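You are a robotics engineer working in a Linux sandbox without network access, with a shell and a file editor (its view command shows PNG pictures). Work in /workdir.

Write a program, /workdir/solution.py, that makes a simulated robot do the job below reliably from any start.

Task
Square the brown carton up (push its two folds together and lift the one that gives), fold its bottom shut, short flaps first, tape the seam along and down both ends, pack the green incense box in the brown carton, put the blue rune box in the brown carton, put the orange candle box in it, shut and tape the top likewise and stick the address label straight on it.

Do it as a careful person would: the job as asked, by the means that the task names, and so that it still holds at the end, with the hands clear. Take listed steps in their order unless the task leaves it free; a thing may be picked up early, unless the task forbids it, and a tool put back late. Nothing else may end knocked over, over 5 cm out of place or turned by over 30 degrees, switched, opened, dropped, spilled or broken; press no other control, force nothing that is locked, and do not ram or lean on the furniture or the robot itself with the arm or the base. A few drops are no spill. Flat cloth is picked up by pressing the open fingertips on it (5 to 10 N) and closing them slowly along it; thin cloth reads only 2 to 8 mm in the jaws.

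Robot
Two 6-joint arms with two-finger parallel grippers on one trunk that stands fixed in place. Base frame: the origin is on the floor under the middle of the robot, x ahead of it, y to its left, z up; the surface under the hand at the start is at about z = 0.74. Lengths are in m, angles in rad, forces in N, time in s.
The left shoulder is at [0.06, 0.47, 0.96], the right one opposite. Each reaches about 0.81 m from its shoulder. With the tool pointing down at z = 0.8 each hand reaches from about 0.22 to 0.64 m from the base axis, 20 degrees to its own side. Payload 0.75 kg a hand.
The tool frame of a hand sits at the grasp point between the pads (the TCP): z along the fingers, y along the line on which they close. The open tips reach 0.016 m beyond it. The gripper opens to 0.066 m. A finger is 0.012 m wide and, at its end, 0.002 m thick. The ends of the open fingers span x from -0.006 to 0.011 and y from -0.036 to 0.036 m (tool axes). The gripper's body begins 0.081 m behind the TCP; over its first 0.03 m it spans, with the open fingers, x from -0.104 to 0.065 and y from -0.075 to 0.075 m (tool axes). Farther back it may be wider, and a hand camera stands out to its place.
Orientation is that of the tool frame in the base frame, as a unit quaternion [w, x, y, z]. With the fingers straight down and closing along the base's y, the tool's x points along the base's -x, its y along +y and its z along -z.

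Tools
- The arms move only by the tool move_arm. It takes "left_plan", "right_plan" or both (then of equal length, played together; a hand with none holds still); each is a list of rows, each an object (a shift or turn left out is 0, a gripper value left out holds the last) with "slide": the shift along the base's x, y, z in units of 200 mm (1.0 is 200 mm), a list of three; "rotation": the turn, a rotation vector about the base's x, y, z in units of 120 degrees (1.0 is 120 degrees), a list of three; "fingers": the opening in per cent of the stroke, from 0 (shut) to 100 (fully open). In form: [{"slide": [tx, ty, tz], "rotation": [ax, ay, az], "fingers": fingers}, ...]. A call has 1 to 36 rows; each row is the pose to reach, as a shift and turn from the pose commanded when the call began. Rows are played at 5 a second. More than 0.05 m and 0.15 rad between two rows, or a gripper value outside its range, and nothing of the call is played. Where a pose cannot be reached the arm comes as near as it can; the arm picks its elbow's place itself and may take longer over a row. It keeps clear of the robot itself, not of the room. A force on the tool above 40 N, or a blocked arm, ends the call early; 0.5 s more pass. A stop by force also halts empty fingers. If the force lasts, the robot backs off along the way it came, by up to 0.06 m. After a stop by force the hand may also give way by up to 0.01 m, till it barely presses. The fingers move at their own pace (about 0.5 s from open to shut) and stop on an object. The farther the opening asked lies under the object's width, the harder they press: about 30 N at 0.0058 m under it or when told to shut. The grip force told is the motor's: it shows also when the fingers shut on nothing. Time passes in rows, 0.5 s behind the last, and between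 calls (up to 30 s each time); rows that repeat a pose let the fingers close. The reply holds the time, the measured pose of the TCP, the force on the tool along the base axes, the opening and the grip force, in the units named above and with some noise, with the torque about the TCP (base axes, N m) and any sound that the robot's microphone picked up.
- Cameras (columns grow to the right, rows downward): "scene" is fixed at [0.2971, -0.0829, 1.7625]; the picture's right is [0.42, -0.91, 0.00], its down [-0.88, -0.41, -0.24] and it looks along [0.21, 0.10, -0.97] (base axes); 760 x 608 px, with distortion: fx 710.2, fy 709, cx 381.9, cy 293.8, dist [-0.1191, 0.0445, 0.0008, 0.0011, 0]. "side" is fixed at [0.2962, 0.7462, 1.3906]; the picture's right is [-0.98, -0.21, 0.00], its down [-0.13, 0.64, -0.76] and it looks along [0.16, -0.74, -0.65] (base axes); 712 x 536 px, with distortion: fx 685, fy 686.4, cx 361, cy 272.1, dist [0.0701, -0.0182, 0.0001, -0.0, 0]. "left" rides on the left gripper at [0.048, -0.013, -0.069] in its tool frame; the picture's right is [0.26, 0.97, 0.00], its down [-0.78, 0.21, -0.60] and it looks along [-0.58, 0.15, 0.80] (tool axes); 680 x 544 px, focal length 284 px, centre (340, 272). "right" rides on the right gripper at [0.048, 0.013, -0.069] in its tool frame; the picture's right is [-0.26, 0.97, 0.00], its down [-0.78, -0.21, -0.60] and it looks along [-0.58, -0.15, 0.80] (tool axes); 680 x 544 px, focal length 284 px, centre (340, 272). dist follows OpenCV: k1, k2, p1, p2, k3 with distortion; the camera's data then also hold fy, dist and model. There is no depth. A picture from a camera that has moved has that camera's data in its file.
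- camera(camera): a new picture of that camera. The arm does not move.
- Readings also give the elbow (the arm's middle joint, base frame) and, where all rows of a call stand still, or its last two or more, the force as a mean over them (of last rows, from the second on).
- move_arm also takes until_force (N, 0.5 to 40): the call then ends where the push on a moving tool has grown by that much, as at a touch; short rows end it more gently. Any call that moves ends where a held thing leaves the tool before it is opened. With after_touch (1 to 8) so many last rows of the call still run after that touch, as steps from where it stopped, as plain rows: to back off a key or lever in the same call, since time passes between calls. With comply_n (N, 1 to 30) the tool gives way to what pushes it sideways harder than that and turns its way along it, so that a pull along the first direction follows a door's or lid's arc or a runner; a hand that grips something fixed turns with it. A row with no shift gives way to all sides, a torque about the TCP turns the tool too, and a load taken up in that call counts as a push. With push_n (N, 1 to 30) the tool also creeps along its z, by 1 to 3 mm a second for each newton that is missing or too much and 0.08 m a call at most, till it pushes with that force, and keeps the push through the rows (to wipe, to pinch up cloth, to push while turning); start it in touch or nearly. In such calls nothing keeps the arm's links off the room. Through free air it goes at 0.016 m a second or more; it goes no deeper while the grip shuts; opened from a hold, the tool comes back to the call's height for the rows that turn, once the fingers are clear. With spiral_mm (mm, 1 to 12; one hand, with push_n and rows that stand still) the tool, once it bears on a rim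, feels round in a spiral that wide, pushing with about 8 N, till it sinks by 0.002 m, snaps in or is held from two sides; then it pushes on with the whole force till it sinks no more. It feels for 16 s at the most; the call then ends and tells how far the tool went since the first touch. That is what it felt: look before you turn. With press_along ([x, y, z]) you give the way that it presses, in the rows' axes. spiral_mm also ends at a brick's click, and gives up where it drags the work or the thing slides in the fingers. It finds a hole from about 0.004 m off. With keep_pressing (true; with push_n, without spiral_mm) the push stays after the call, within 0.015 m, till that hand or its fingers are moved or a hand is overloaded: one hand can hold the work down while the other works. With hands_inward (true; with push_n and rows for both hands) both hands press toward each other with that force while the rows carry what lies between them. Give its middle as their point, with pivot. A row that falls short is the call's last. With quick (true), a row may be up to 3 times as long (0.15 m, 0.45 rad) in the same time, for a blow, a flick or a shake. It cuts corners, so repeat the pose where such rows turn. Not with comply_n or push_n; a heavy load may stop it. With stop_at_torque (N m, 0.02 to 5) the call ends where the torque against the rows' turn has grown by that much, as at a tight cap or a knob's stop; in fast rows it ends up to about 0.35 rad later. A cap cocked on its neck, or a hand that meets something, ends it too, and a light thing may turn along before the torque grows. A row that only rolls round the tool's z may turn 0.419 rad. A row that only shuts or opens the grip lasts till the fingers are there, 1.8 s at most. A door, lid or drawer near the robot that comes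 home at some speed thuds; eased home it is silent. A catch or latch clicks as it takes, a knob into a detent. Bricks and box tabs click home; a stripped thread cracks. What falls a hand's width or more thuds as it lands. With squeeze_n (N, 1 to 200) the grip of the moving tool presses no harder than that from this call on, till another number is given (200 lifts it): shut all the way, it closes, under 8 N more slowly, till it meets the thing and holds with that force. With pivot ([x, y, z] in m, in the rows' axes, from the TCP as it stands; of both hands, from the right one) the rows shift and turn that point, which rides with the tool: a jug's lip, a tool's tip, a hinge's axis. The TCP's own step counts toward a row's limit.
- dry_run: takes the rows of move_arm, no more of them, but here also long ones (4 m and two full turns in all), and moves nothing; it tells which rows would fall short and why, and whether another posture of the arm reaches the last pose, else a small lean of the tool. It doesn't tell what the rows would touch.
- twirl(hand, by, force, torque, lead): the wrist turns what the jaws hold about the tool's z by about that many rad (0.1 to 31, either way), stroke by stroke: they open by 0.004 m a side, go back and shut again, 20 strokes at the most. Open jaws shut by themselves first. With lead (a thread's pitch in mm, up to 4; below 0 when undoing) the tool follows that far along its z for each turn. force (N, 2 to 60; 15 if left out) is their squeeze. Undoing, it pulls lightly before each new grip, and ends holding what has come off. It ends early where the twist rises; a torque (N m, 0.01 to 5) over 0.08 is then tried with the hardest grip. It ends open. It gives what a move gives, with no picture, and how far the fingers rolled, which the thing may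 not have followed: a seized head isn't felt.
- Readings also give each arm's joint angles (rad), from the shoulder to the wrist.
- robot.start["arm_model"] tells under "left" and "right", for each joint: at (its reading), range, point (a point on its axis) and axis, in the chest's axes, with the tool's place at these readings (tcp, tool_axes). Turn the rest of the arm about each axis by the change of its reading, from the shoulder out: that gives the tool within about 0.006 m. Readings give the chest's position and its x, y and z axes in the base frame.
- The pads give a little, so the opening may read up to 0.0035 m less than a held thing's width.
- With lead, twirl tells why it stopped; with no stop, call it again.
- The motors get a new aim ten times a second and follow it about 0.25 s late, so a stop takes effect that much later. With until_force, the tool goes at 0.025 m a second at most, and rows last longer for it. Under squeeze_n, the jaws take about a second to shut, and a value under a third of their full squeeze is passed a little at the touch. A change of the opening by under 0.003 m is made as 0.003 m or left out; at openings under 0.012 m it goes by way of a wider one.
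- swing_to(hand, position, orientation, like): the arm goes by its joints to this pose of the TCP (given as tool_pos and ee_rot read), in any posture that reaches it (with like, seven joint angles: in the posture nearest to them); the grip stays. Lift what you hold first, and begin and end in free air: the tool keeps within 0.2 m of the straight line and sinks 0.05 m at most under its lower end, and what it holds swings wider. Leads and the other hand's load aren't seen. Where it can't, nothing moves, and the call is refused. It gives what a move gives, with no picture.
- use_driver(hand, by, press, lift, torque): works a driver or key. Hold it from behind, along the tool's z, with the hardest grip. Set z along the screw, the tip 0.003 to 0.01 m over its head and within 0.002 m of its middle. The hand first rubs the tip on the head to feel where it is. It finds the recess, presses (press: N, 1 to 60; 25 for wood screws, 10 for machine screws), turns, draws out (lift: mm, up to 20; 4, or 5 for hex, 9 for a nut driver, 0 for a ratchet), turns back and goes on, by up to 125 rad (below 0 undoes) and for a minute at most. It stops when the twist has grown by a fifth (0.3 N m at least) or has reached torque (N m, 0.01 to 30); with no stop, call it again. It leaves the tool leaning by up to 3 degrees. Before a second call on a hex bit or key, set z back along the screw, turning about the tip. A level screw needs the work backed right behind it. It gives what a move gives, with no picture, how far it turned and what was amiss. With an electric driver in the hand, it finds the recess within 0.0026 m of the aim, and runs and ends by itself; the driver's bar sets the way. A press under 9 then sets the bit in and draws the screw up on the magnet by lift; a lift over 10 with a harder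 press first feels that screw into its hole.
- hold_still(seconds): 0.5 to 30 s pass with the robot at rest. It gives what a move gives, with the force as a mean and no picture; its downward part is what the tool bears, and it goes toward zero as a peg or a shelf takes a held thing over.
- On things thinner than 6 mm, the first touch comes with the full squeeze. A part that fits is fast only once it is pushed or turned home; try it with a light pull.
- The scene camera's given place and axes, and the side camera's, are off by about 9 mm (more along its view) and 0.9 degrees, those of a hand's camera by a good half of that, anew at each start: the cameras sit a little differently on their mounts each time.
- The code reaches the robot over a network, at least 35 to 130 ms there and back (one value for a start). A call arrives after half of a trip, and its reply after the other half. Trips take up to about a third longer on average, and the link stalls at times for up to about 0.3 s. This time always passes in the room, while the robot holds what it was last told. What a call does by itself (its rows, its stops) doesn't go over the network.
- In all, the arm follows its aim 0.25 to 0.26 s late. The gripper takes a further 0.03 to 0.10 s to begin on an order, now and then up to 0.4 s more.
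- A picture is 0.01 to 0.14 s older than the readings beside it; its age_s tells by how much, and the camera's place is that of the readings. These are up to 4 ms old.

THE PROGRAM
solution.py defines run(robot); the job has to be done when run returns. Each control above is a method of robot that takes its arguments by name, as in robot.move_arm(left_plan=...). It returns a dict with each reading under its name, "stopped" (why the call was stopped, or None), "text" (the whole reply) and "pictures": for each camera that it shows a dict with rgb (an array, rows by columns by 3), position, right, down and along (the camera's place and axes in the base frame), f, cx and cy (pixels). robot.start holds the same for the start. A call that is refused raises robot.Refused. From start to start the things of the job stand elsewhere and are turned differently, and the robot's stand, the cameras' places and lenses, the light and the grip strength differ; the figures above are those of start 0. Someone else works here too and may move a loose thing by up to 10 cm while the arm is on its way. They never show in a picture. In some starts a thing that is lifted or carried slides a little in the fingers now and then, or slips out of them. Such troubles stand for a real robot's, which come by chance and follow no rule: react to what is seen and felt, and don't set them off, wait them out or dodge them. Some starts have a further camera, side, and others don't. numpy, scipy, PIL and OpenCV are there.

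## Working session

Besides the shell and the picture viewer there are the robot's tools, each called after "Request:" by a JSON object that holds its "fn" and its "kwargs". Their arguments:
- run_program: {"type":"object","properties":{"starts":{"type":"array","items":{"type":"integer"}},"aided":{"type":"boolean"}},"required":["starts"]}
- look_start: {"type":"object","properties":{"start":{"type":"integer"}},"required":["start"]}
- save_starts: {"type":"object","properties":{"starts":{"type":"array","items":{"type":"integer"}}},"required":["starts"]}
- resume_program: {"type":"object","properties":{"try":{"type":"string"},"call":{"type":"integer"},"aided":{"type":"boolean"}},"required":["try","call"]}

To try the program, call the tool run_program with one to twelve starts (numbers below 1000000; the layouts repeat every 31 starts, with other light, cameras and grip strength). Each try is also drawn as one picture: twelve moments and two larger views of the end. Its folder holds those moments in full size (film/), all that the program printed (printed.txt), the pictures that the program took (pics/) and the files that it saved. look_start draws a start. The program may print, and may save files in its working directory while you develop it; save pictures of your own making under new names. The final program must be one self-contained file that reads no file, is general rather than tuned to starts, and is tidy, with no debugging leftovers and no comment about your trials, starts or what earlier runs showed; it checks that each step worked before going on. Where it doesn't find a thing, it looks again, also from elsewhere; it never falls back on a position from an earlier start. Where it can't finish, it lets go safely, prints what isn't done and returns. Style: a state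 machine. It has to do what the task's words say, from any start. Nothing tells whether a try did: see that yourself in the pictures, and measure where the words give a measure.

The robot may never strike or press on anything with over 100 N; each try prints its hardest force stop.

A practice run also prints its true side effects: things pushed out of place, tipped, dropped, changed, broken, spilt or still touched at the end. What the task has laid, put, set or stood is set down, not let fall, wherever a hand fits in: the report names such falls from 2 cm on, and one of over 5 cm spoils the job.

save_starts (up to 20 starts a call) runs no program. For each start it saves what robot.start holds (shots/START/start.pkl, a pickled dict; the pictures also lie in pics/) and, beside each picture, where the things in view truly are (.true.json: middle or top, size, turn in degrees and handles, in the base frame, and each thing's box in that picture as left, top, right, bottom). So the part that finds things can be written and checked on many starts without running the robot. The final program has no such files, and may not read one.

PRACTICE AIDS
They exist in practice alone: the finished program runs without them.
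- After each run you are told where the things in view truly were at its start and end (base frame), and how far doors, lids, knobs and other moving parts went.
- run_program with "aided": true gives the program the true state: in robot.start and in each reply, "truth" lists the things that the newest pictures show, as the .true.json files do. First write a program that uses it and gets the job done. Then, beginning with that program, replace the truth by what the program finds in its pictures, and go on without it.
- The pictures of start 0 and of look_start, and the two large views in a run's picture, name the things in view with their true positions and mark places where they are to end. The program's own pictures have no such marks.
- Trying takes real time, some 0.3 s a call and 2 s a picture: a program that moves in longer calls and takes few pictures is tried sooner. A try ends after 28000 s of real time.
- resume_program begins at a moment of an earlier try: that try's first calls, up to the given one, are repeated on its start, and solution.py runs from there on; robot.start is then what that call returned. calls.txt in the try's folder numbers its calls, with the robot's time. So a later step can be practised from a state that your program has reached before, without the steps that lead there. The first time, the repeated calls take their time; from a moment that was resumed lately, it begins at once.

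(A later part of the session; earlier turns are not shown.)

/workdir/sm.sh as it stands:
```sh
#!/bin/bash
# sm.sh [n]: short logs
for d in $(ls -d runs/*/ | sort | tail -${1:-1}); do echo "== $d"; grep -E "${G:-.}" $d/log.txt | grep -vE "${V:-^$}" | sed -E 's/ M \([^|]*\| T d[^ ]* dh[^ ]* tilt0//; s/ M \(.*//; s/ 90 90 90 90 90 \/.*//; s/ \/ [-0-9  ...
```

Request:
{"fn": "run_program", "kwargs": {"starts": [98,50,38,90,35,108], "aided": true}}

```text
start 98: the program ran to its end; ended at 992 s after 548 calls; force stops 0; side effects: none; picture: runs/091_start98/film.png
truly, at the start (base frame, m): brown carton middle [0.481, 0.077, 0.742], turned -90.0 degrees; green incense box middle [0.415, 0.385, 0.762], turned -87.0 degrees; brown carton inside top [0.437, 0.077, 0.818], turned -90.0 degrees; blue rune box middle [0.721, -0.392, 0.765], turned 105.0 degrees; orange candle box middle [0.633, -0.441, 0.774], turned 116.0 degrees; address label middle [0.55, 0.385, 0.824], turned -90.0 degrees; brown carton left bottom flap middle [0.396, 0.113, 0.748], turned to 0.0 degrees (shut 90.0, open 0.0); brown carton front bottom flap middle [0.392, 0.077, 0.742], turned to 0.0 degrees (shut 90.0, open 0.0); brown carton left wall middle [0.481, 0.112, 0.748], turned to 2.0 degrees (shut 90.0, open 0.0); brown carton left top flap middle [0.566, 0.112, 0.748], turned to 0.0 degrees (shut 90.0, open 0.0); order board middle [0.515, 0.385, 0.744], turned -90.0 degrees; label feeder middle [0.576, 0.385, 0.786], turned -90.0 degrees; brown carton front top flap middle [0.57, 0.077, 0.742], turned to 0.0 degrees (shut 90.0, open 0.0); brown carton back bottom flap middle [0.392, -0.072, 0.751], turned to 0.0 degrees (shut 90.0, open 0.0); brown carton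 back wall middle [0.481, -0.073, 0.751], turned to 178.0 degrees (shut 90.0, open 0.0); brown carton back top flap middle [0.57, -0.073, 0.751], turned to 0.0 degrees (shut 90.0, open 0.0)
truly, at the end (base frame, m): brown carton middle [0.503, -0.015, 0.792], turned -93.0 degrees; green incense box middle [0.381, -0.023, 0.76], turned -94.0 degrees; brown carton inside top [0.426, -0.012, 0.748], turned -93.0 degrees; blue rune box middle [0.668, -0.353, 0.765], turned 108.0 degrees; orange candle box middle [0.633, -0.441, 0.774], turned 116.0 degrees; address label middle [0.55, 0.385, 0.824], turned -90.0 degrees; tape gun board middle [0.584, -0.368, 0.744], turned 110.0 degrees; red tape gun middle [0.562, -0.308, 0.778], turned -150.0 degrees; brown carton right top flap middle [0.42, -0.149, 0.868], turned to -40.9 degrees (shut 90.0, open 0.0); brown carton left top flap middle [0.432, 0.125, 0.868], turned to -42.0 degrees (shut 90.0, open 0.0); brown carton back top flap middle [0.325, -0.007, 0.873], turned to -39.4 degrees (shut 90.0, open 0.0); brown carton right wall middle [0.421, -0.124, 0.792], turned to 89.8 degrees (shut 90.0, open 0.0); brown carton front top flap middle [0.525, -0.016, 0.874], turned to -36.3 degrees (shut 90.0, open 0.0); brown carton right bottom flap middle [0.423, -0.085, 0.745], turned to 89.7 degrees (shut 90.0, open 0.0); brown carton left wall middle [0.431, 0.1, 0.792], turned to 89.8 degrees (shut 90.0, open 0.0); brown carton back wall middle [0.349, -0.008, 0.792], turned to 90.2 degrees (shut 90.0, open 0.0)
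truly, parts that move: brown carton left bottom flap turns from 90 (shut) to 0 (open) degrees: 0 at the start, -21.7 to 90.6 on the way, 89.7 at the end; brown carton front bottom flap turns from 90 (shut) to 0 (open) degrees: 0 at the start, -1.5 to 90.3 on the way, 90 at the end; brown carton left wall turns from 90 (shut) to 0 (open) degrees: 2 at the start, 2 to 109.5 on the way, 89.8 at the end; brown carton left top flap turns from 90 (shut) to 0 (open) degrees: 0 at the start, -42 to 0.1 on the way, -42 at the end; brown carton front top flap turns from 90 (shut) to 0 (open) degrees: 0 at the start, -36.4 to 3.6 on the way, -36.3 at the end; brown carton back bottom flap turns from 90 (shut) to 0 (open) degrees: 0 at the start, -1.4 to 90.3 on the way, 90 at the end; brown carton back wall turns from 90 (shut) to 0 (open) degrees: 178 at the start, 70.5 to 178 on the way, 90.2 at the end; brown carton back top flap turns from 90 (shut) to 0 (open) degrees: 0 at the start, -39.4 to 2.5 on the way, -39.4 at the end

start 50: the program ran to its end; ended at 1449 s after 796 calls; force stops 0; side effects: order gun is still touched; order gun does not stay where it was left; picture: runs/091_start50/film.png
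truly, at the start (base frame, m): green incense box middle [0.657, 0.283, 0.762], turned 75.0 degrees; brown carton inside top [0.459, 0.05, 0.818], turned -91.0 degrees; blue rune box middle [0.435, -0.33, 0.765], turned -93.0 degrees; orange candle box middle [0.534, -0.312, 0.774], turned -82.0 degrees; address label middle [0.529, 0.326, 0.824], turned 72.0 degrees; brown carton back bottom flap middle [0.413, -0.099, 0.751], turned to 0.0 degrees (shut 90.0, open 0.0); brown carton right bottom flap middle [0.417, -0.135, 0.744], turned to -0.0 degrees (shut 90.0, open 0.0); brown carton back wall middle [0.502, -0.1, 0.751], turned to 178.0 degrees (shut 90.0, open 0.0); brown carton right wall middle [0.502, -0.136, 0.744], turned to 2.0 degrees (shut 90.0, open 0.0); brown carton front bottom flap middle [0.415, 0.05, 0.742], turned to 0.0 degrees (shut 90.0, open 0.0); brown carton left bottom flap middle [0.419, 0.086, 0.748], turned to 0.0 degrees (shut 90.0, open 0.0); brown carton left wall middle [0.504, 0.085, 0.748], turned to 2.0 degrees (shut 90.0, open 0.0); brown carton back top flap middle [0.591, -0.101, 0.751], turned to 0.0 degrees (shut 90.0, open 0.0); brown carton right top flap middle [0.587, -0.136, 0.744], turned to -0.0 degrees (shut 90.0, open 0.0); label feeder middle [0.504, 0.334, 0.786], turned 72.0 degrees; brown carton front top flap middle [0.592, 0.049, 0.742], turned to 0.0 degrees (shut 90.0, open 0.0)
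truly, at the end (base frame, m): brown carton middle [0.552, -0.053, 0.792], turned -53.0 degrees; green incense box middle [0.454, -0.127, 0.76], turned 123.0 degrees; brown carton inside top [0.491, -0.1, 0.748], turned -53.0 degrees; blue rune box middle [0.537, -0.121, 0.763], turned -54.0 degrees; orange candle box middle [0.482, -0.048, 0.772], turned 37.0 degrees; address label middle [0.529, 0.326, 0.824], turned 72.0 degrees; brown carton left top flap middle [0.446, -0.041, 0.839], turned to 90.0 degrees (shut 90.0, open 0.0); red tape gun middle [0.594, -0.276, 0.993], turned 130.0 degrees; brown carton front top flap middle [0.521, -0.077, 0.843], turned to 90.3 degrees (shut 90.0, open 0.0); brown carton left wall middle [0.423, -0.011, 0.792], turned to 89.9 degrees (shut 90.0, open 0.0); brown carton back top flap middle [0.46, -0.123, 0.843], turned to 90.2 degrees (shut 90.0, open 0.0); brown carton left bottom flap middle [0.446, -0.041, 0.745], turned to 89.7 degrees (shut 90.0, open 0.0); brown carton right top flap middle [0.535, -0.159, 0.839], turned to 90.0 degrees (shut 90.0, open 0.0); brown carton front bottom flap middle [0.521, -0.077, 0.742], turned to 90.0 degrees (shut 90.0, open 0.0); brown carton back wall middle [0.429, -0.146, 0.792], turned to 90.1 degrees (shut 90.0, open 0.0); brown carton back bottom flap middle [0.46, -0.123, 0.742], turned to 90.0 degrees (shut 90.0, open 0.0)
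truly, parts that move: brown carton back bottom flap turns from 90 (shut) to 0 (open) degrees: 0 at the start, -1.1 to 90.3 on the way, 90 at the end; brown carton right bottom flap turns from 90 (shut) to 0 (open) degrees: -0 at the start, -22.5 to 97 on the way, 89.7 at the end; brown carton back wall turns from 90 (shut) to 0 (open) degrees: 178 at the start, 70.9 to 178 on the way, 90.1 at the end; brown carton right wall turns from 90 (shut) to 0 (open) degrees: 2 at the start, 2 to 109.1 on the way, 89.9 at the end; brown carton front bottom flap turns from 90 (shut) to 0 (open) degrees: 0 at the start, -1.5 to 90.3 on the way, 90 at the end; brown carton left bottom flap turns from 90 (shut) to 0 (open) degrees: 0 at the start, -21.3 to 90 on the way, 89.7 at the end; brown carton left wall turns from 90 (shut) to 0 (open) degrees: 2 at the start, 2 to 109.1 on the way, 89.9 at the end; brown carton back top flap turns from 90 (shut) to 0 (open) degrees: 0 at the start, -39.9 to 90.3 on the way, 90.2 at the end

start 38: the program ran to its end; ended at 1471 s after 836 calls; force stops 0; side effects: order gun is still touched; picture: runs/091_start38/film.png
truly, at the start (base frame, m): brown carton middle [0.453, 0.033, 0.742], turned -84.0 degrees; green incense box middle [0.6, 0.308, 0.762], turned 84.0 degrees; brown carton inside top [0.409, 0.028, 0.818], turned -84.0 degrees; blue rune box middle [0.663, -0.436, 0.765], turned 105.0 degrees; orange candle box middle [0.575, -0.485, 0.774], turned 116.0 degrees; address label middle [0.466, 0.328, 0.824], turned 81.0 degrees; brown carton back bottom flap middle [0.381, -0.126, 0.751], turned to 0.0 degrees (shut 90.0, open 0.0); label feeder middle [0.441, 0.332, 0.786], turned 81.0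 degrees; brown carton back wall middle [0.469, -0.116, 0.751], turned to 178.0 degrees (shut 90.0, open 0.0); brown carton left bottom flap middle [0.365, 0.059, 0.748], turned to 0.0 degrees (shut 90.0, open 0.0); brown carton left wall middle [0.449, 0.068, 0.748], turned to 2.0 degrees (shut 90.0, open 0.0); brown carton front bottom flap middle [0.365, 0.023, 0.742], turned to 0.0 degrees (shut 90.0, open 0.0); order board middle [0.501, 0.323, 0.744], turned 81.0 degrees; brown carton left top flap middle [0.534, 0.077, 0.748], turned to 0.0 degrees (shut 90.0, open 0.0); brown carton back top flap middle [0.558, -0.107, 0.751], turned to 0.0 degrees (shut 90.0, open 0.0); brown carton front top flap middle [0.542, 0.042, 0.742], turned to 0.0 degrees (shut 90.0, open 0.0)
truly, at the end (base frame, m): brown carton middle [0.521, -0.031, 0.792], turned -57.0 degrees; green incense box middle [0.426, -0.109, 0.76], turned 124.0 degrees; brown carton inside top [0.457, -0.073, 0.748], turned -57.0 degrees; orange candle box middle [0.452, -0.022, 0.772], turned -147.0 degrees; address label middle [0.466, 0.328, 0.824], turned 81.0 degrees; brown carton front top flap middle [0.489, -0.052, 0.843], turned to 90.3 degrees (shut 90.0, open 0.0); red tape gun middle [0.566, -0.243, 1.005], turned 96.0 degrees; brown carton left top flap middle [0.417, -0.012, 0.839], turned to 90.0 degrees (shut 90.0, open 0.0); brown carton back top flap middle [0.425, -0.095, 0.843], turned to 90.1 degrees (shut 90.0, open 0.0); brown carton right top flap middle [0.497, -0.135, 0.839], turned to 90.0 degrees (shut 90.0, open 0.0); brown carton left wall middle [0.396, 0.02, 0.792], turned to 89.9 degrees (shut 90.0, open 0.0); brown carton front bottom flap middle [0.489, -0.052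, 0.742], turned to 90.0 degrees (shut 90.0, open 0.0); brown carton left bottom flap middle [0.417, -0.012, 0.745], turned to 89.7 degrees (shut 90.0, open 0.0); brown carton back wall middle [0.393, -0.115, 0.792], turned to 90.1 degrees (shut 90.0, open 0.0); brown carton right wall middle [0.518, -0.167, 0.792], turned to 89.9 degrees (shut 90.0, open 0.0); brown carton back bottom flap middle [0.425, -0.095, 0.742], turned to 90.0 degrees (shut 90.0, open 0.0)
truly, parts that move: brown carton back bottom flap turns from 90 (shut) to 0 (open) degrees: 0 at the start, -1.4 to 90.3 on the way, 90 at the end; brown carton back wall turns from 90 (shut) to 0 (open) degrees: 178 at the start, 70.5 to 178 on the way, 90.1 at the end; brown carton left bottom flap turns from 90 (shut) to 0 (open) degrees: 0 at the start, -20.9 to 91 on the way, 89.7 at the end; brown carton left wall turns from 90 (shut) to 0 (open) degrees: 2 at the start, 2 to 109.5 on the way, 89.9 at the end; brown carton front bottom flap turns from 90 (shut) to 0 (open) degrees: 0 at the start, -1.6 to 90.3 on the way, 90 at the end; brown carton left top flap turns from 90 (shut) to 0 (open) degrees: 0 at the start, -41.2 to 92.3 on the way, 90 at the end; brown carton back top flap turns from 90 (shut) to 0 (open) degrees: 0 at the start, -42.7 to 90.3 on the way, 90.1 at the end; brown carton front top flap turns from 90 (shut) to 0 (open) degrees: 0 at the start, -37.4 to 90.3 on the way, 90.3 at the end

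start 90: the program ran to its end; ended at 1621 s after 825 calls; force stops 0; side effects: order gun is still touched; order gun does not stay where it was left; picture: runs/091_start90/film.png
truly, at the start (base frame, m): brown carton middle [0.331, 0.042, 0.742], turned -6.0 degrees; green incense box middle [0.309, 0.33, 0.762], turned -88.0 degrees; brown carton inside top [0.326, -0.002, 0.818], turned -6.0 degrees; blue rune box middle [0.309, -0.597, 0.765], turned -5.0 degrees; orange candle box middle [0.294, -0.497, 0.774], turned 6.0 degrees; address label middle [0.444, 0.329, 0.824], turned -91.0 degrees; brown carton left top flap middle [0.306, 0.13, 0.748], turned to 0.0 degrees (shut 90.0, open 0.0); brown carton left wall middle [0.296, 0.046, 0.748], turned to 2.0 degrees (shut 90.0, open 0.0); brown carton front top flap middle [0.341, 0.13, 0.742], turned to 0.0 degrees (shut 90.0, open 0.0); brown carton left bottom flap middle [0.287, -0.039, 0.748], turned to 0.0 degrees (shut 90.0, open 0.0); brown carton back wall middle [0.48, 0.025, 0.751], turned to 178.0 degrees (shut 90.0, open 0.0); brown carton back top flap middle [0.49, 0.114, 0.751], turned to 0.0 degrees (shut 90.0, open 0.0); brown carton front bottom flap middle [0.321, -0.046, 0.742], turned to 0.0 degrees (shut 90.0, open 0.0); brown carton back bottom flap middle [0.47, -0.063, 0.751], turned to 0.0 degrees (shut 90.0, open 0.0); red tape gun middle [0.44, -0.478, 0.778], turned 100.0 degrees; label feeder middle [0.47, 0.328, 0.786], turned -91.0 degrees
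truly, at the end (base frame, m): brown carton middle [0.524, -0.029, 0.792], turned -57.0 degrees; green incense box middle [0.426, -0.102, 0.76], turned 123.0 degrees; blue rune box middle [0.501, -0.095, 0.763], turned 122.0 degrees; orange candle box middle [0.453, -0.022, 0.772], turned -149.0 degrees; address label middle [0.444, 0.329, 0.824], turned -91.0 degrees; brown carton front top flap middle [0.492, -0.05, 0.843], turned to 90.2 degrees (shut 90.0, open 0.0); red tape gun middle [0.573, -0.235, 1.003], turned 49.0 degrees; brown carton left top flap middle [0.42, -0.009, 0.839], turned to 89.9 degrees (shut 90.0, open 0.0); brown carton back top flap middle [0.428, -0.092, 0.843], turned to 89.7 degrees (shut 90.0, open 0.0); brown carton right top flap middle [0.5, -0.133, 0.839], turned to 89.9 degrees (shut 90.0, open 0.0); brown carton left wall middle [0.399, 0.023, 0.792], turned to 89.8 degrees (shut 90.0, open 0.0); brown carton left bottom flap middle [0.42, -0.009, 0.745], turned to 89.7 degrees (shut 90.0, open 0.0); brown carton back wall middle [0.396, -0.113, 0.792], turned to 90.2 degrees (shut 90.0, open 0.0); brown carton back bottom flap middle [0.428, -0.092, 0.742], turned to 90.0 degrees (shut 90.0, open 0.0); brown carton right wall middle [0.521, -0.165, 0.792], turned to 89.8 degrees (shut 90.0, open 0.0); carton leaflet middle [0.754, -0.014, 0.873], turned -90.0 degrees
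truly, parts that move: brown carton left top flap turns from 90 (shut) to 0 (open) degrees: 0 at the start, -42.5 to 90 on the way, 89.9 at the end; brown carton left wall turns from 90 (shut) to 0 (open) degrees: 2 at the start, 2 to 108.8 on the way, 89.8 at the end; brown carton front top flap turns from 90 (shut) to 0 (open) degrees: 0 at the start, -38.8 to 90.3 on the way, 90.2 at the end; brown carton left bottom flap turns from 90 (shut) to 0 (open) degrees: 0 at the start, -21.3 to 93.9 on the way, 89.7 at the end; brown carton back wall turns from 90 (shut) to 0 (open) degrees: 178 at the start, 71.2 to 178 on the way, 90.2 at the end; brown carton back top flap turns from 90 (shut) to 0 (open) degrees: 0 at the start, -39.2 to 90.3 on the way, 89.7 at the end; brown carton front bottom flap turns from 90 (shut) to 0 (open) degrees: 0 at the start, -1.5 to 90.3 on the way, 90 at the end; brown carton back bottom flap turns from 90 (shut) to 0 (open) degrees: 0 at the start, -1.4 to 90.3 on the way, 90 at the end

start 35: the program ran to its end; ended at 1498 s after 779 calls; force stops 0; side effects: order gun is still touched; order gun does not stay where it was left; picture: runs/091_start35/film.png
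truly, at the start (base frame, m): brown carton middle [0.359, -0.07, 0.742], turned -79.0 degrees; green incense box middle [0.368, 0.268, 0.762], turned -83.0 degrees; brown carton inside top [0.315, -0.079, 0.818], turned -79.0 degrees; blue rune box middle [0.351, -0.465, 0.765], turned -79.0 degrees; orange candle box middle [0.443, -0.423, 0.774], turned -68.0 degrees; address label middle [0.503, 0.278, 0.824], turned -86.0 degrees; brown carton left wall middle [0.352, -0.036, 0.748], turned to 2.0 degrees (shut 90.0, open 0.0); brown carton left top flap middle [0.436, -0.02, 0.748], turned to 0.0 degrees (shut 90.0, open 0.0); brown carton left bottom flap middle [0.269, -0.052, 0.748], turned to 0.0 degrees (shut 90.0, open 0.0); brown carton front top flap middle [0.446, -0.054, 0.742], turned to 0.0 degrees (shut 90.0, open 0.0); red tape gun middle [0.502, -0.559, 0.778], turned 26.0 degrees; brown carton front bottom flap middle [0.272, -0.087, 0.742], turned to 0.0 degrees (shut 90.0, open 0.0); tape gun board middle [0.486, -0.5, 0.744], turned -74.0 degrees; brown carton right wall middle [0.394, -0.252, 0.744], turned to 2.0 degrees (shut 90.0, open 0.0); brown carton right top flap middle [0.477, -0.236, 0.744], turned to -0.0 degrees (shut 90.0, open 0.0); brown carton back wall middle [0.387, -0.218, 0.751], turned to 178.0 degrees (shut 90.0, open 0.0)
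truly, at the end (base frame, m): brown carton middle [0.525, -0.029, 0.792], turned -56.0 degrees; green incense box middle [0.431, -0.108, 0.76], turned -55.0 degrees; blue rune box middle [0.505, -0.094, 0.763], turned 124.0 degrees; orange candle box middle [0.456, -0.02, 0.772], turned 123.0 degrees; address label middle [0.503, 0.278, 0.824], turned -86.0 degrees; brown carton front top flap middle [0.494, -0.05, 0.843], turned to 90.1 degrees (shut 90.0, open 0.0); red tape gun middle [0.575, -0.241, 1.005], turned 104.0 degrees; brown carton left top flap middle [0.42, -0.011, 0.839], turned to 89.8 degrees (shut 90.0, open 0.0); brown carton back top flap middle [0.43, -0.094, 0.843], turned to 89.8 degrees (shut 90.0, open 0.0); brown carton right top flap middle [0.504, -0.133, 0.839], turned to 89.8 degrees (shut 90.0, open 0.0); brown carton left wall middle [0.399, 0.02, 0.792], turned to 89.9 degrees (shut 90.0, open 0.0); brown carton front bottom flap middle [0.494, -0.05, 0.742], turned to 90.0 degrees (shut 90.0, open 0.0); brown carton left bottom flap middle [0.42, -0.011, 0.745], turned to 89.7 degrees (shut 90.0, open 0.0); brown carton back wall middle [0.398, -0.116, 0.792], turned to 90.1 degrees (shut 90.0, open 0.0); brown carton right wall middle [0.525, -0.165, 0.792], turned to 89.9 degrees (shut 90.0, open 0.0); brown carton back bottom flap middle [0.43, -0.094, 0.742], turned to 90.0 degrees (shut 90.0, open 0.0)
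truly, parts that move: brown carton left wall turns from 90 (shut) to 0 (open) degrees: 2 at the start, 2 to 109.3 on the way, 89.9 at the end; brown carton left top flap turns from 90 (shut) to 0 (open) degrees: 0 at the start, -40.8 to 90 on the way, 89.8 at the end; brown carton left bottom flap turns from 90 (shut) to 0 (open) degrees: 0 at the start, -20.3 to 92 on the way, 89.7 at the end; brown carton front top flap turns from 90 (shut) to 0 (open) degrees: 0 at the start, -36.9 to 90.3 on the way, 90.1 at the end; brown carton front bottom flap turns from 90 (shut) to 0 (open) degrees: 0 at the start, -1.5 to 90.3 on the way, 90 at the end; brown carton right wall turns from 90 (shut) to 0 (open) degrees: 2 at the start, 2 to 109.3 on the way, 89.9 at the end; brown carton right top flap turns from 90 (shut) to 0 (open) degrees: -0 at the start, -41 to 94 on the way, 89.8 at the end; brown carton back wall turns from 90 (shut) to 0 (open) degrees: 178 at the start, 70.7 to 178 on the way, 90.1 at the end
Trouble as I tried to take the tape gun: stopped in row 7 (right hand): the held thing left the tool; the commanded pose is now the measured one

start 108: the program ran to its end; ended at 1526 s after 815 calls; force stops 0; side effects: order gun is still touched; order gun does not stay where it was left; picture: runs/091_start108/film.png
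truly, at the start (base frame, m): brown carton middle [0.415, 0.035, 0.742], turned -90.0 degrees; green incense box middle [0.54, 0.415, 0.762], turned 178.0 degrees; brown carton inside top [0.37, 0.035, 0.818], turned -90.0 degrees; blue rune box middle [0.52, -0.302, 0.765], turned -173.0 degrees; orange candle box middle [0.556, -0.397, 0.774], turned -162.0 degrees; address label middle [0.528, 0.28, 0.824], turned 175.0 degrees; label feeder middle [0.525, 0.254, 0.786], turned 175.0 degrees; brown carton left wall middle [0.415, 0.07, 0.748], turned to 2.0 degrees (shut 90.0, open 0.0); brown carton left bottom flap middle [0.33, 0.07, 0.748], turned to 0.0 degrees (shut 90.0, open 0.0); order board middle [0.531, 0.315, 0.744], turned 175.0 degrees; brown carton left top flap middle [0.5, 0.07, 0.748], turned to 0.0 degrees (shut 90.0, open 0.0); brown carton back bottom flap middle [0.326, -0.115, 0.751], turned to 0.0 degrees (shut 90.0, open 0.0); brown carton front bottom flap middle [0.326, 0.035, 0.742], turned to 0.0 degrees (shut 90.0, open 0.0); brown carton right bottom flap middle [0.33, -0.15, 0.744], turned to -0.0 degrees (shut 90.0, open 0.0); brown carton front top flap middle [0.504, 0.035, 0.742], turned to 0.0 degrees (shut 90.0, open 0.0); brown carton back wall middle [0.415, -0.115, 0.751], turned to 178.0 degrees (shut 90.0, open 0.0)
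truly, at the end (base frame, m): brown carton middle [0.52, -0.03, 0.792], turned -56.0 degrees; green incense box middle [0.417, -0.097, 0.76], turned 126.0 degrees; brown carton inside top [0.456, -0.073, 0.748], turned -56.0 degrees; blue rune box middle [0.499, -0.095, 0.763], turned -56.0 degrees; orange candle box middle [0.449, -0.02, 0.772], turned -57.0 degrees; address label middle [0.528, 0.28, 0.824], turned 175.0 degrees; brown carton front top flap middle [0.488, -0.052, 0.843], turned to 90.3 degrees (shut 90.0, open 0.0); red tape gun middle [0.57, -0.239, 1.009], turned 119.0 degrees; brown carton left top flap middle [0.415, -0.012, 0.839], turned to 90.0 degrees (shut 90.0, open 0.0); brown carton back top flap middle [0.424, -0.095, 0.843], turned to 90.1 degrees (shut 90.0, open 0.0); brown carton right top flap middle [0.497, -0.135, 0.839], turned to 90.0 degrees (shut 90.0, open 0.0); brown carton left wall middle [0.394, 0.019, 0.792], turned to 89.9 degrees (shut 90.0, open 0.0); brown carton front bottom flap middle [0.488, -0.052, 0.742], turned to 90.0 degrees (shut 90.0, open 0.0); brown carton left bottom flap middle [0.415, -0.012, 0.745], turned to 89.7 degrees (shut 90.0, open 0.0); brown carton back wall middle [0.392, -0.116, 0.792], turned to 90.1 degrees (shut 90.0, open 0.0); brown carton right wall middle [0.518, -0.166, 0.792], turned to 89.9 degrees (shut 90.0, open 0.0)
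truly, parts that move: brown carton left wall turns from 90 (shut) to 0 (open) degrees: 2 at the start, 2 to 109.4 on the way, 89.9 at the end; brown carton left bottom flap turns from 90 (shut) to 0 (open) degrees: 0 at the start, -21.1 to 94.4 on the way, 89.7 at the end; brown carton left top flap turns from 90 (shut) to 0 (open) degrees: 0 at the start, -41.4 to 90 on the way, 90 at the end; brown carton back bottom flap turns from 90 (shut) to 0 (open) degrees: 0 at the start, -1.4 to 90.3 on the way, 90 at the end; brown carton front bottom flap turns from 90 (shut) to 0 (open) degrees: 0 at the start, -1.5 to 90.3 on the way, 90 at the end; brown carton right bottom flap turns from 90 (shut) to 0 (open) degrees: -0 at the start, -20.6 to 100.7 on the way, 89.7 at the end; brown carton front top flap turns from 90 (shut) to 0 (open) degrees: 0 at the start, -36.4 to 90.3 on the way, 90.3 at the end; brown carton back wall turns from 90 (shut) to 0 (open) degrees: 178 at the start, 70.6 to 178 on the way, 90.1 at the end
```

```bash
cd /workdir; G="TAPE|^    |TROUBLE|STOP|calls|LINE|TRUE|SHORT" W=330 ./sm.sh 6 | sed -E 's/ cf[0-9.]+//g; s/ w0\.[0-9]+//g'
```

```text
== runs/091_start108/
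58 LINE_UP w1.00 2 0 0 0 0
121 TRUE_UP 87 -8 -9 1 0
142 SHORT_FLAPS 87 63 62 -2 -1
    (162, 2) -146,-40 -126,-45r -126,-43 -126,-40 -127,-29r -126,-18 -127,-7r -124,5r -100,30S -103,15r -5,27rr 144,-6rrrr 127,-13r 127,-16 126,-22r 126,-32 126,-42r 126,-52 126,-57 183,65/-4S
238 TAPE rg0.59/14(-1,0,-2) FLAWED
293 INSPECT_TAPE #################0.62 #####0.56
    (162, 2) -138,-39 -127,-48r -127,-48 -127,-44 -126,-33r -126,-24 -126,-14r -127,-7 -107,26 -111,14r 2,22S 135,-4 127,-11r 127,-11 127,-19r 127,-28 126,-37 127,-49 187,56S
296 TAPE rg0.58/15(-4,2,-1) FLAWED
346 INSPECT_TAPE #################0.56 #####0.56
    (162, 2) -137,-43 -126,-48r -127,-48 -126,-48 -126,-41/4 -126,-31/4r -126,-24/5 -126,-11/4r -126,-6/4 -110,25 -109,15r -0,23r 139,2rrrrrr 126,-7r 126,-8 126,-14 126,-23r 126,-36 127,-47r 126,-50 187,58/-4S
349 TAPE rg0.58/12(-4,-0,-3) rg0.49/12(-4,3,-1) OK
410 INSPECT_TAPE #################0.63 #####0.58
605 SHORT_FLAPS 90 62 62 -40 -36
    (147, 20) -141,-40 -126,-45 -126,-47r -127,-46/4 -126,-44/7 -126,-36/7r -126,-28/7 -126,-20/8 -126,-10/8r -109,14/5r -109,27 -109,14 -9,28rr 141,-1rrrrr 127,-14 126,-11r 126,-21 127,-35 126,-52/-4rSr 187,63/-5S
706 TAPE rg0.63/15(-4,1,-1) FLAWED
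757 INSPECT_TAPE #################0.63 #####0.59
    (147, 20) -133,-40 -126,-45r -126,-46 -126,-47/5 -125,-45/8 -126,-41/9 -126,-34/10r -126,-25/10 -126,-13/10r -126,-3/10 -109,25 -117,9r 1,22r 137,1rrrrrr 127,-16r 127,-14 127,-26r 127,-40 127,-56/-4Sr 190,54/-5S
760 TAPE rg0.66/15(-2,1,-3) FLAWED
calls 815 cpu 148
== runs/091_start35/
50 LINE_UP w1.00 2 0 -0 0 0
112 SHORT_FLAPS 87 64 60 -2 -1
    (172, 2) -142,-36 -127,-40 -126,-43r -126,-35r -126,-23 -126,-13r -126,-4 -104,15rS -102,28 -103,15r -4,25rr 141,-1rrrr 126,-15r 126,-14 126,-20r 126,-31 126,-44r 126,-54 185,60S
197 TAPE rg0.68/8(-5,2,-4) rg0.54/7(-2,2,-3) FLAWED
259 INSPECT_TAPE #################0.57 #####0.44
    (172, 2) -139,-39 -126,-43r -126,-41 -127,-35r -126,-25 -127,-13r -124,3 -100,27rS -107,14r -7,25rr 140,-1rrrr 126,-12r 127,-14 126,-20r 126,-28 126,-41r 126,-54 184,61S
262 TAPE rg0.70/8(-6,3,-2) FLAWED
312 INSPECT_TAPE #################0.61 #####0.46
    (172, 2) -138,-37 -127,-43r -126,-42 -126,-36r -126,-27 -127,-15r -127,-3 -113,12r -106,25S -109,14r -4,22r 131,1rrrrrr 126,-14r 127,-12 127,-20r 127,-29 126,-43r 127,-50 191,55S
315 TAPE rg0.69/8(-6,1,-1) FLAWED
367 INSPECT_TAPE #################0.61 #####0.47
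553 SHORT_FLAPS 90 61 60 -40 -36
  #639 STOP stopped in row 7 (right hand): the held thing left the tool; the commanded pose is now the measured one
628 TAKE_GUN TROUBLE #639 stopped in row 7 (right hand): the held thing left the tool; the commanded pose is now the measured one ['follow', 'play', 'check'] w21.6 last0.82 90 86 86 44 44
    (147, 27) -136,-36 -126,-48 -127,-50r -127,-50/6 -126,-49/8 -126,-42/10 -126,-32/9r -126,-25/9 -126,-14/10r -126,-0/9 -97,17/5S -110,23 -111,14r -7,24 133,1rrrrr 127,-13r 127,-12 126,-32/-5r 126,-45/-6 196,57/-6S
672 TAPE rg0.73/12(-3,1,-3) rg0.59/12(-1,1,-3) FLAWED
731 INSPECT_TAPE #......##########-0.01 #####0.37
    (152, 27) -133,-39 -126,-42 -126,-41r -126,-42/5 -126,-41/8 -127,-37/9r -127,-26/9 -126,-17/9r -126,-7/9 -98,15/6rS -107,30 -111,14 -3,23rS 134,-8rrrrr 127,-18r 127,-18 128,-44/-7r 126,-48/-7 127,-53/-7Sr 203,51/-7S
734 TAPE rg0.70/12(-5,1,-3) FLAWED
calls 779 cpu 131
== runs/091_start38/
101 SHORT_FLAPS 87 63 61 -2 -1
    (172, 2) -145,-42 -126,-43r -127,-45 -127,-37r -127,-27 -126,-16r -126,-7 -117,10r -102,30S -104,14r -5,26rr 142,-6rrr 126,-15r 127,-15 126,-19 127,-28r 126,-38r 126,-51 126,-56 180,58S
201 TAPE rg0.77/15(0,3,-4) FLAWED
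259 INSPECT_TAPE #################0.48 #####0.49
    (172, 2) -142,-44 -126,-48r -126,-49 -126,-39 -126,-30r -126,-19 -126,-9r -111,26 -116,9r -2,15rS 131,2 127,-6r 126,-1 127,-9 127,-23 127,-30 127,-44 127,-47 186,52S
262 TAPE rg0.77/15(-5,2,-5) FLAWED
314 INSPECT_TAPE #################0.46 #####0.49
    (172, 2) -136,-45 -126,-52 -126,-54 -126,-48r -126,-38 -127,-26r -126,-18r -126,-11 -116,25 -121,7r -1,16rrS 135,6rrrrr 127,-6r 124,3r 118,7 119,8/5 118,7/8 118,9/11 202,52/-5S
317 TAPE rg0.78/12(-5,4,-4) rg0.62/11(-2,3,-3) FLAWED
378 INSPECT_TAPE #################0.51 #####0.50
571 SHORT_FLAPS 90 61 61 -42 -37
    (147, 23) -143,-42 -126,-48r -125,-46 -126,-46/4 -126,-43/6 -126,-34/6r -126,-23/6 -126,-17/6 -126,-7/6r -120,8/5 -108,21S -118,9r -3,22r 137,-2Srrrrrr 127,-9r 126,-5 126,-18 126,-32r 127,-49r 126,-56Sr 184,57/-4S
712 TAPE rg0.76/10(-1,2,-6) rg0.61/10(1,4,-4) FLAWED
777 INSPECT_TAPE ###....##########-0.01 #####0.50
    (147, 27) -135,-43 -126,-45 -126,-45r -126,-46/6 -126,-46/9 -126,-36/9r -126,-28/9 -126,-19/9 -126,-10/9r -126,-4/9 -107,27 -107,14r -7,23rr 138,-3rrrr 127,-13r 127,-9 127,-25r 126,-42 126,-51/-4Sr 195,55/-4S
780 TAPE rg0.80/11(-3,3,-4) FLAWED
calls 836 cpu 133
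== runs/091_start50/
50 LINE_UP 2 0 -0 0 0
107 TRUE_UP 89 -8 -9 1 0
129 SHORT_FLAPS 87 63 61 -2 -1
    (172, 2) -143,-35 -126,-43r -126,-42 -126,-36r -127,-24 -126,-12r -126,-3 -108,14r -102,26S -102,14r -7,25rr 142,1rrrr 126,-16r 126,-17 126,-23r 126,-30 126,-42r 127,-57 180,60S
214 TAPE rg0.78/5(-7,2,-2) rg0.59/4(-2,2,-3) FLAWED
280 INSPECT_TAPE #################0.53 #####0.52
    (172, 2) -141,-36 -127,-40r -127,-38 -126,-32r -126,-22 -126,-13r -123,4r -102,27S -101,15r -4,24rr 140,-4rrr 126,-16r 126,-16 126,-21r 127,-31 127,-44r 126,-53 182,60S
283 TAPE rg0.71/4(-10,2,0) FLAWED
335 INSPECT_TAPE #################0.50 #####0.53
    (172, 2) -139,-35 -127,-40r -127,-40 -126,-33r -126,-24 -126,-11r -126,-4 -106,16r -102,26S -100,15r -4,24rr 139,-3rrr 126,-18r 126,-17 126,-24r 127,-33 126,-43r 126,-52 126,-60 181,59S
338 TAPE rg0.71/5(-7,4,-1) FLAWED
390 INSPECT_TAPE #################0.46 #####0.56
586 SHORT_FLAPS 90 62 62 -40 -37
    (147, 17) -139,-36 -126,-36 -125,-36r -126,-38 -126,-35/5r -126,-28/6 -126,-16/6r -126,-7/5 -98,15 -109,30 -106,14r -7,26rr 138,-4rrrr 126,-17r 126,-14 127,-28r 126,-37 126,-49r 127,-58Sr 184,57S
683 TAPE rg0.80/5(-7,3,-1) rg0.72/4(-6,2,-2) FLAWED
743 INSPECT_TAPE #################0.47 #####0.39
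    (147, 17) -130,-46 -126,-46r -126,-47 -126,-46/5 -126,-45/7 -126,-37/8 -126,-29/8r -126,-19/8 -126,-7/8r -105,15/5r -113,22S -118,8r -1,15rr 125,2Srrrrrr 127,-20r 126,-20 127,-53/-9rSr 185,40/-6S
746 TAPE rg0.74/5(-8,1,-2) FLAWED
calls 796 cpu 138
== runs/091_start90/
60 LINE_UP 2 0 -0 0 0
73 LINE_UP 2 0 -0 0 0
88 LINE_UP w1.00 2 0 -0 0 0
152 TRUE_UP 89 -8 -10 1 0
173 SHORT_FLAPS 87 65 60 -2 -1
    (172, 2) -140,-39 -127,-43 -126,-43r -126,-34r -126,-26 -126,-15r -127,-3 -105,15r -104,27S -105,15 -8,27rrr 138,1rrrrr 126,-11r 127,-10 126,-14 126,-25r 127,-37 126,-49r 180,62S
261 TAPE rg0.76/16(-2,2,-3) FLAWED
314 INSPECT_TAPE #################0.58 #####0.65
    (172, 2) -137,-43 -127,-47r -127,-44 -127,-38 -127,-28r -127,-19 -126,-9r -125,1 -111,27rS -115,11 -7,19r 132,4Srrrrrr 127,-7r 125,0 126,1r 126,-19r 126,-32 126,-41r 126,-49 178,59S
317 TAPE rg0.76/16(-4,3,-3) FLAWED
372 INSPECT_TAPE #################0.61 #####0.65
    (172, 2) -135,-43 -127,-46r -126,-44 -126,-40 -126,-30r -126,-20 -126,-7r -110,27 -116,9r -11,20 131,4Srrrrrrr 126,-5r 125,0 126,-9 126,-19r 127,-32 126,-43r 126,-49 179,58S
375 TAPE rg0.79/17(-2,4,-3) FLAWED
424 INSPECT_TAPE #################0.62 #####0.66
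608 SHORT_FLAPS 90 61 61 -39 -39
    (147, 20) -141,-41 -126,-46r -127,-47 -126,-47/4 -126,-48/7 -127,-39/8 -126,-27/7r -126,-15/7r -127,-4/7 -110,25 -111,13r -1,25S 138,5rrrrrr 127,-7r 127,-6 127,-13 127,-29r 126,-41 127,-49 182,60SrS
706 TAPE rg0.79/19(-3,1,-2) rg0.79/19(-1,1,-4) FLAWED
767 INSPECT_TAPE #......##########-0.01 #####0.57
    (147, 17) -132,-42 -126,-46 -126,-48r -126,-48/6 -126,-48/8 -126,-42/9 -126,-32/9r -126,-21/9 -126,-11/9r -126,-5/9 -114,24 -117,9 5,18rS 127,4 128,-7 119,7 119,9 119,9/6 119,8/7 119,9/10 119,8/11 194,50/-4
770 TAPE rg0.78/18(-2,3,-4) FLAWED
calls 825 cpu 202
== runs/091_start98/
101 SHORT_FLAPS 87 61 58 -2 -1
    (172, 2) -146,-35 -126,-44r -126,-42 -126,-36r -126,-24 -126,-12r -126,-4 -104,14r -101,28S -104,15r -5,30rr 144,-1rrrr 127,-16r 126,-15 126,-21r 127,-36 126,-43r 126,-54 186,64/-4S
192 TAPE rg0.62/11(-4,3,-1) rg0.59/11(-5,2,-4) FLAWED
251 INSPECT_TAPE #################0.63 #####0.59
    (172, 2) -138,-42 -127,-41r -126,-42 -126,-39 -126,-28r -126,-15r -126,-4 -115,12r -104,30S -104,15r -7,26rr 140,0rrrr 126,-9r 126,-7 127,-16 126,-24r 127,-38 126,-47r 126,-52 185,63S
254 TAPE rg0.65/11(-7,4,-3) FLAWED
303 INSPECT_TAPE #################0.63 #####0.59
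    (172, 2) -137,-40 -126,-46r -126,-45 -126,-39 -126,-31r -126,-19 -126,-7r -126,-2 -108,28 -113,13r -2,23 140,1Srrrr 126,-10r 127,-10 126,-12 126,-26r 127,-37 127,-49r 126,-54 185,60S
306 TAPE rg0.73/11(-6,3,-4) FLAWED
358 INSPECT_TAPE #################0.63 #####0.60
calls 548 cpu 98
```

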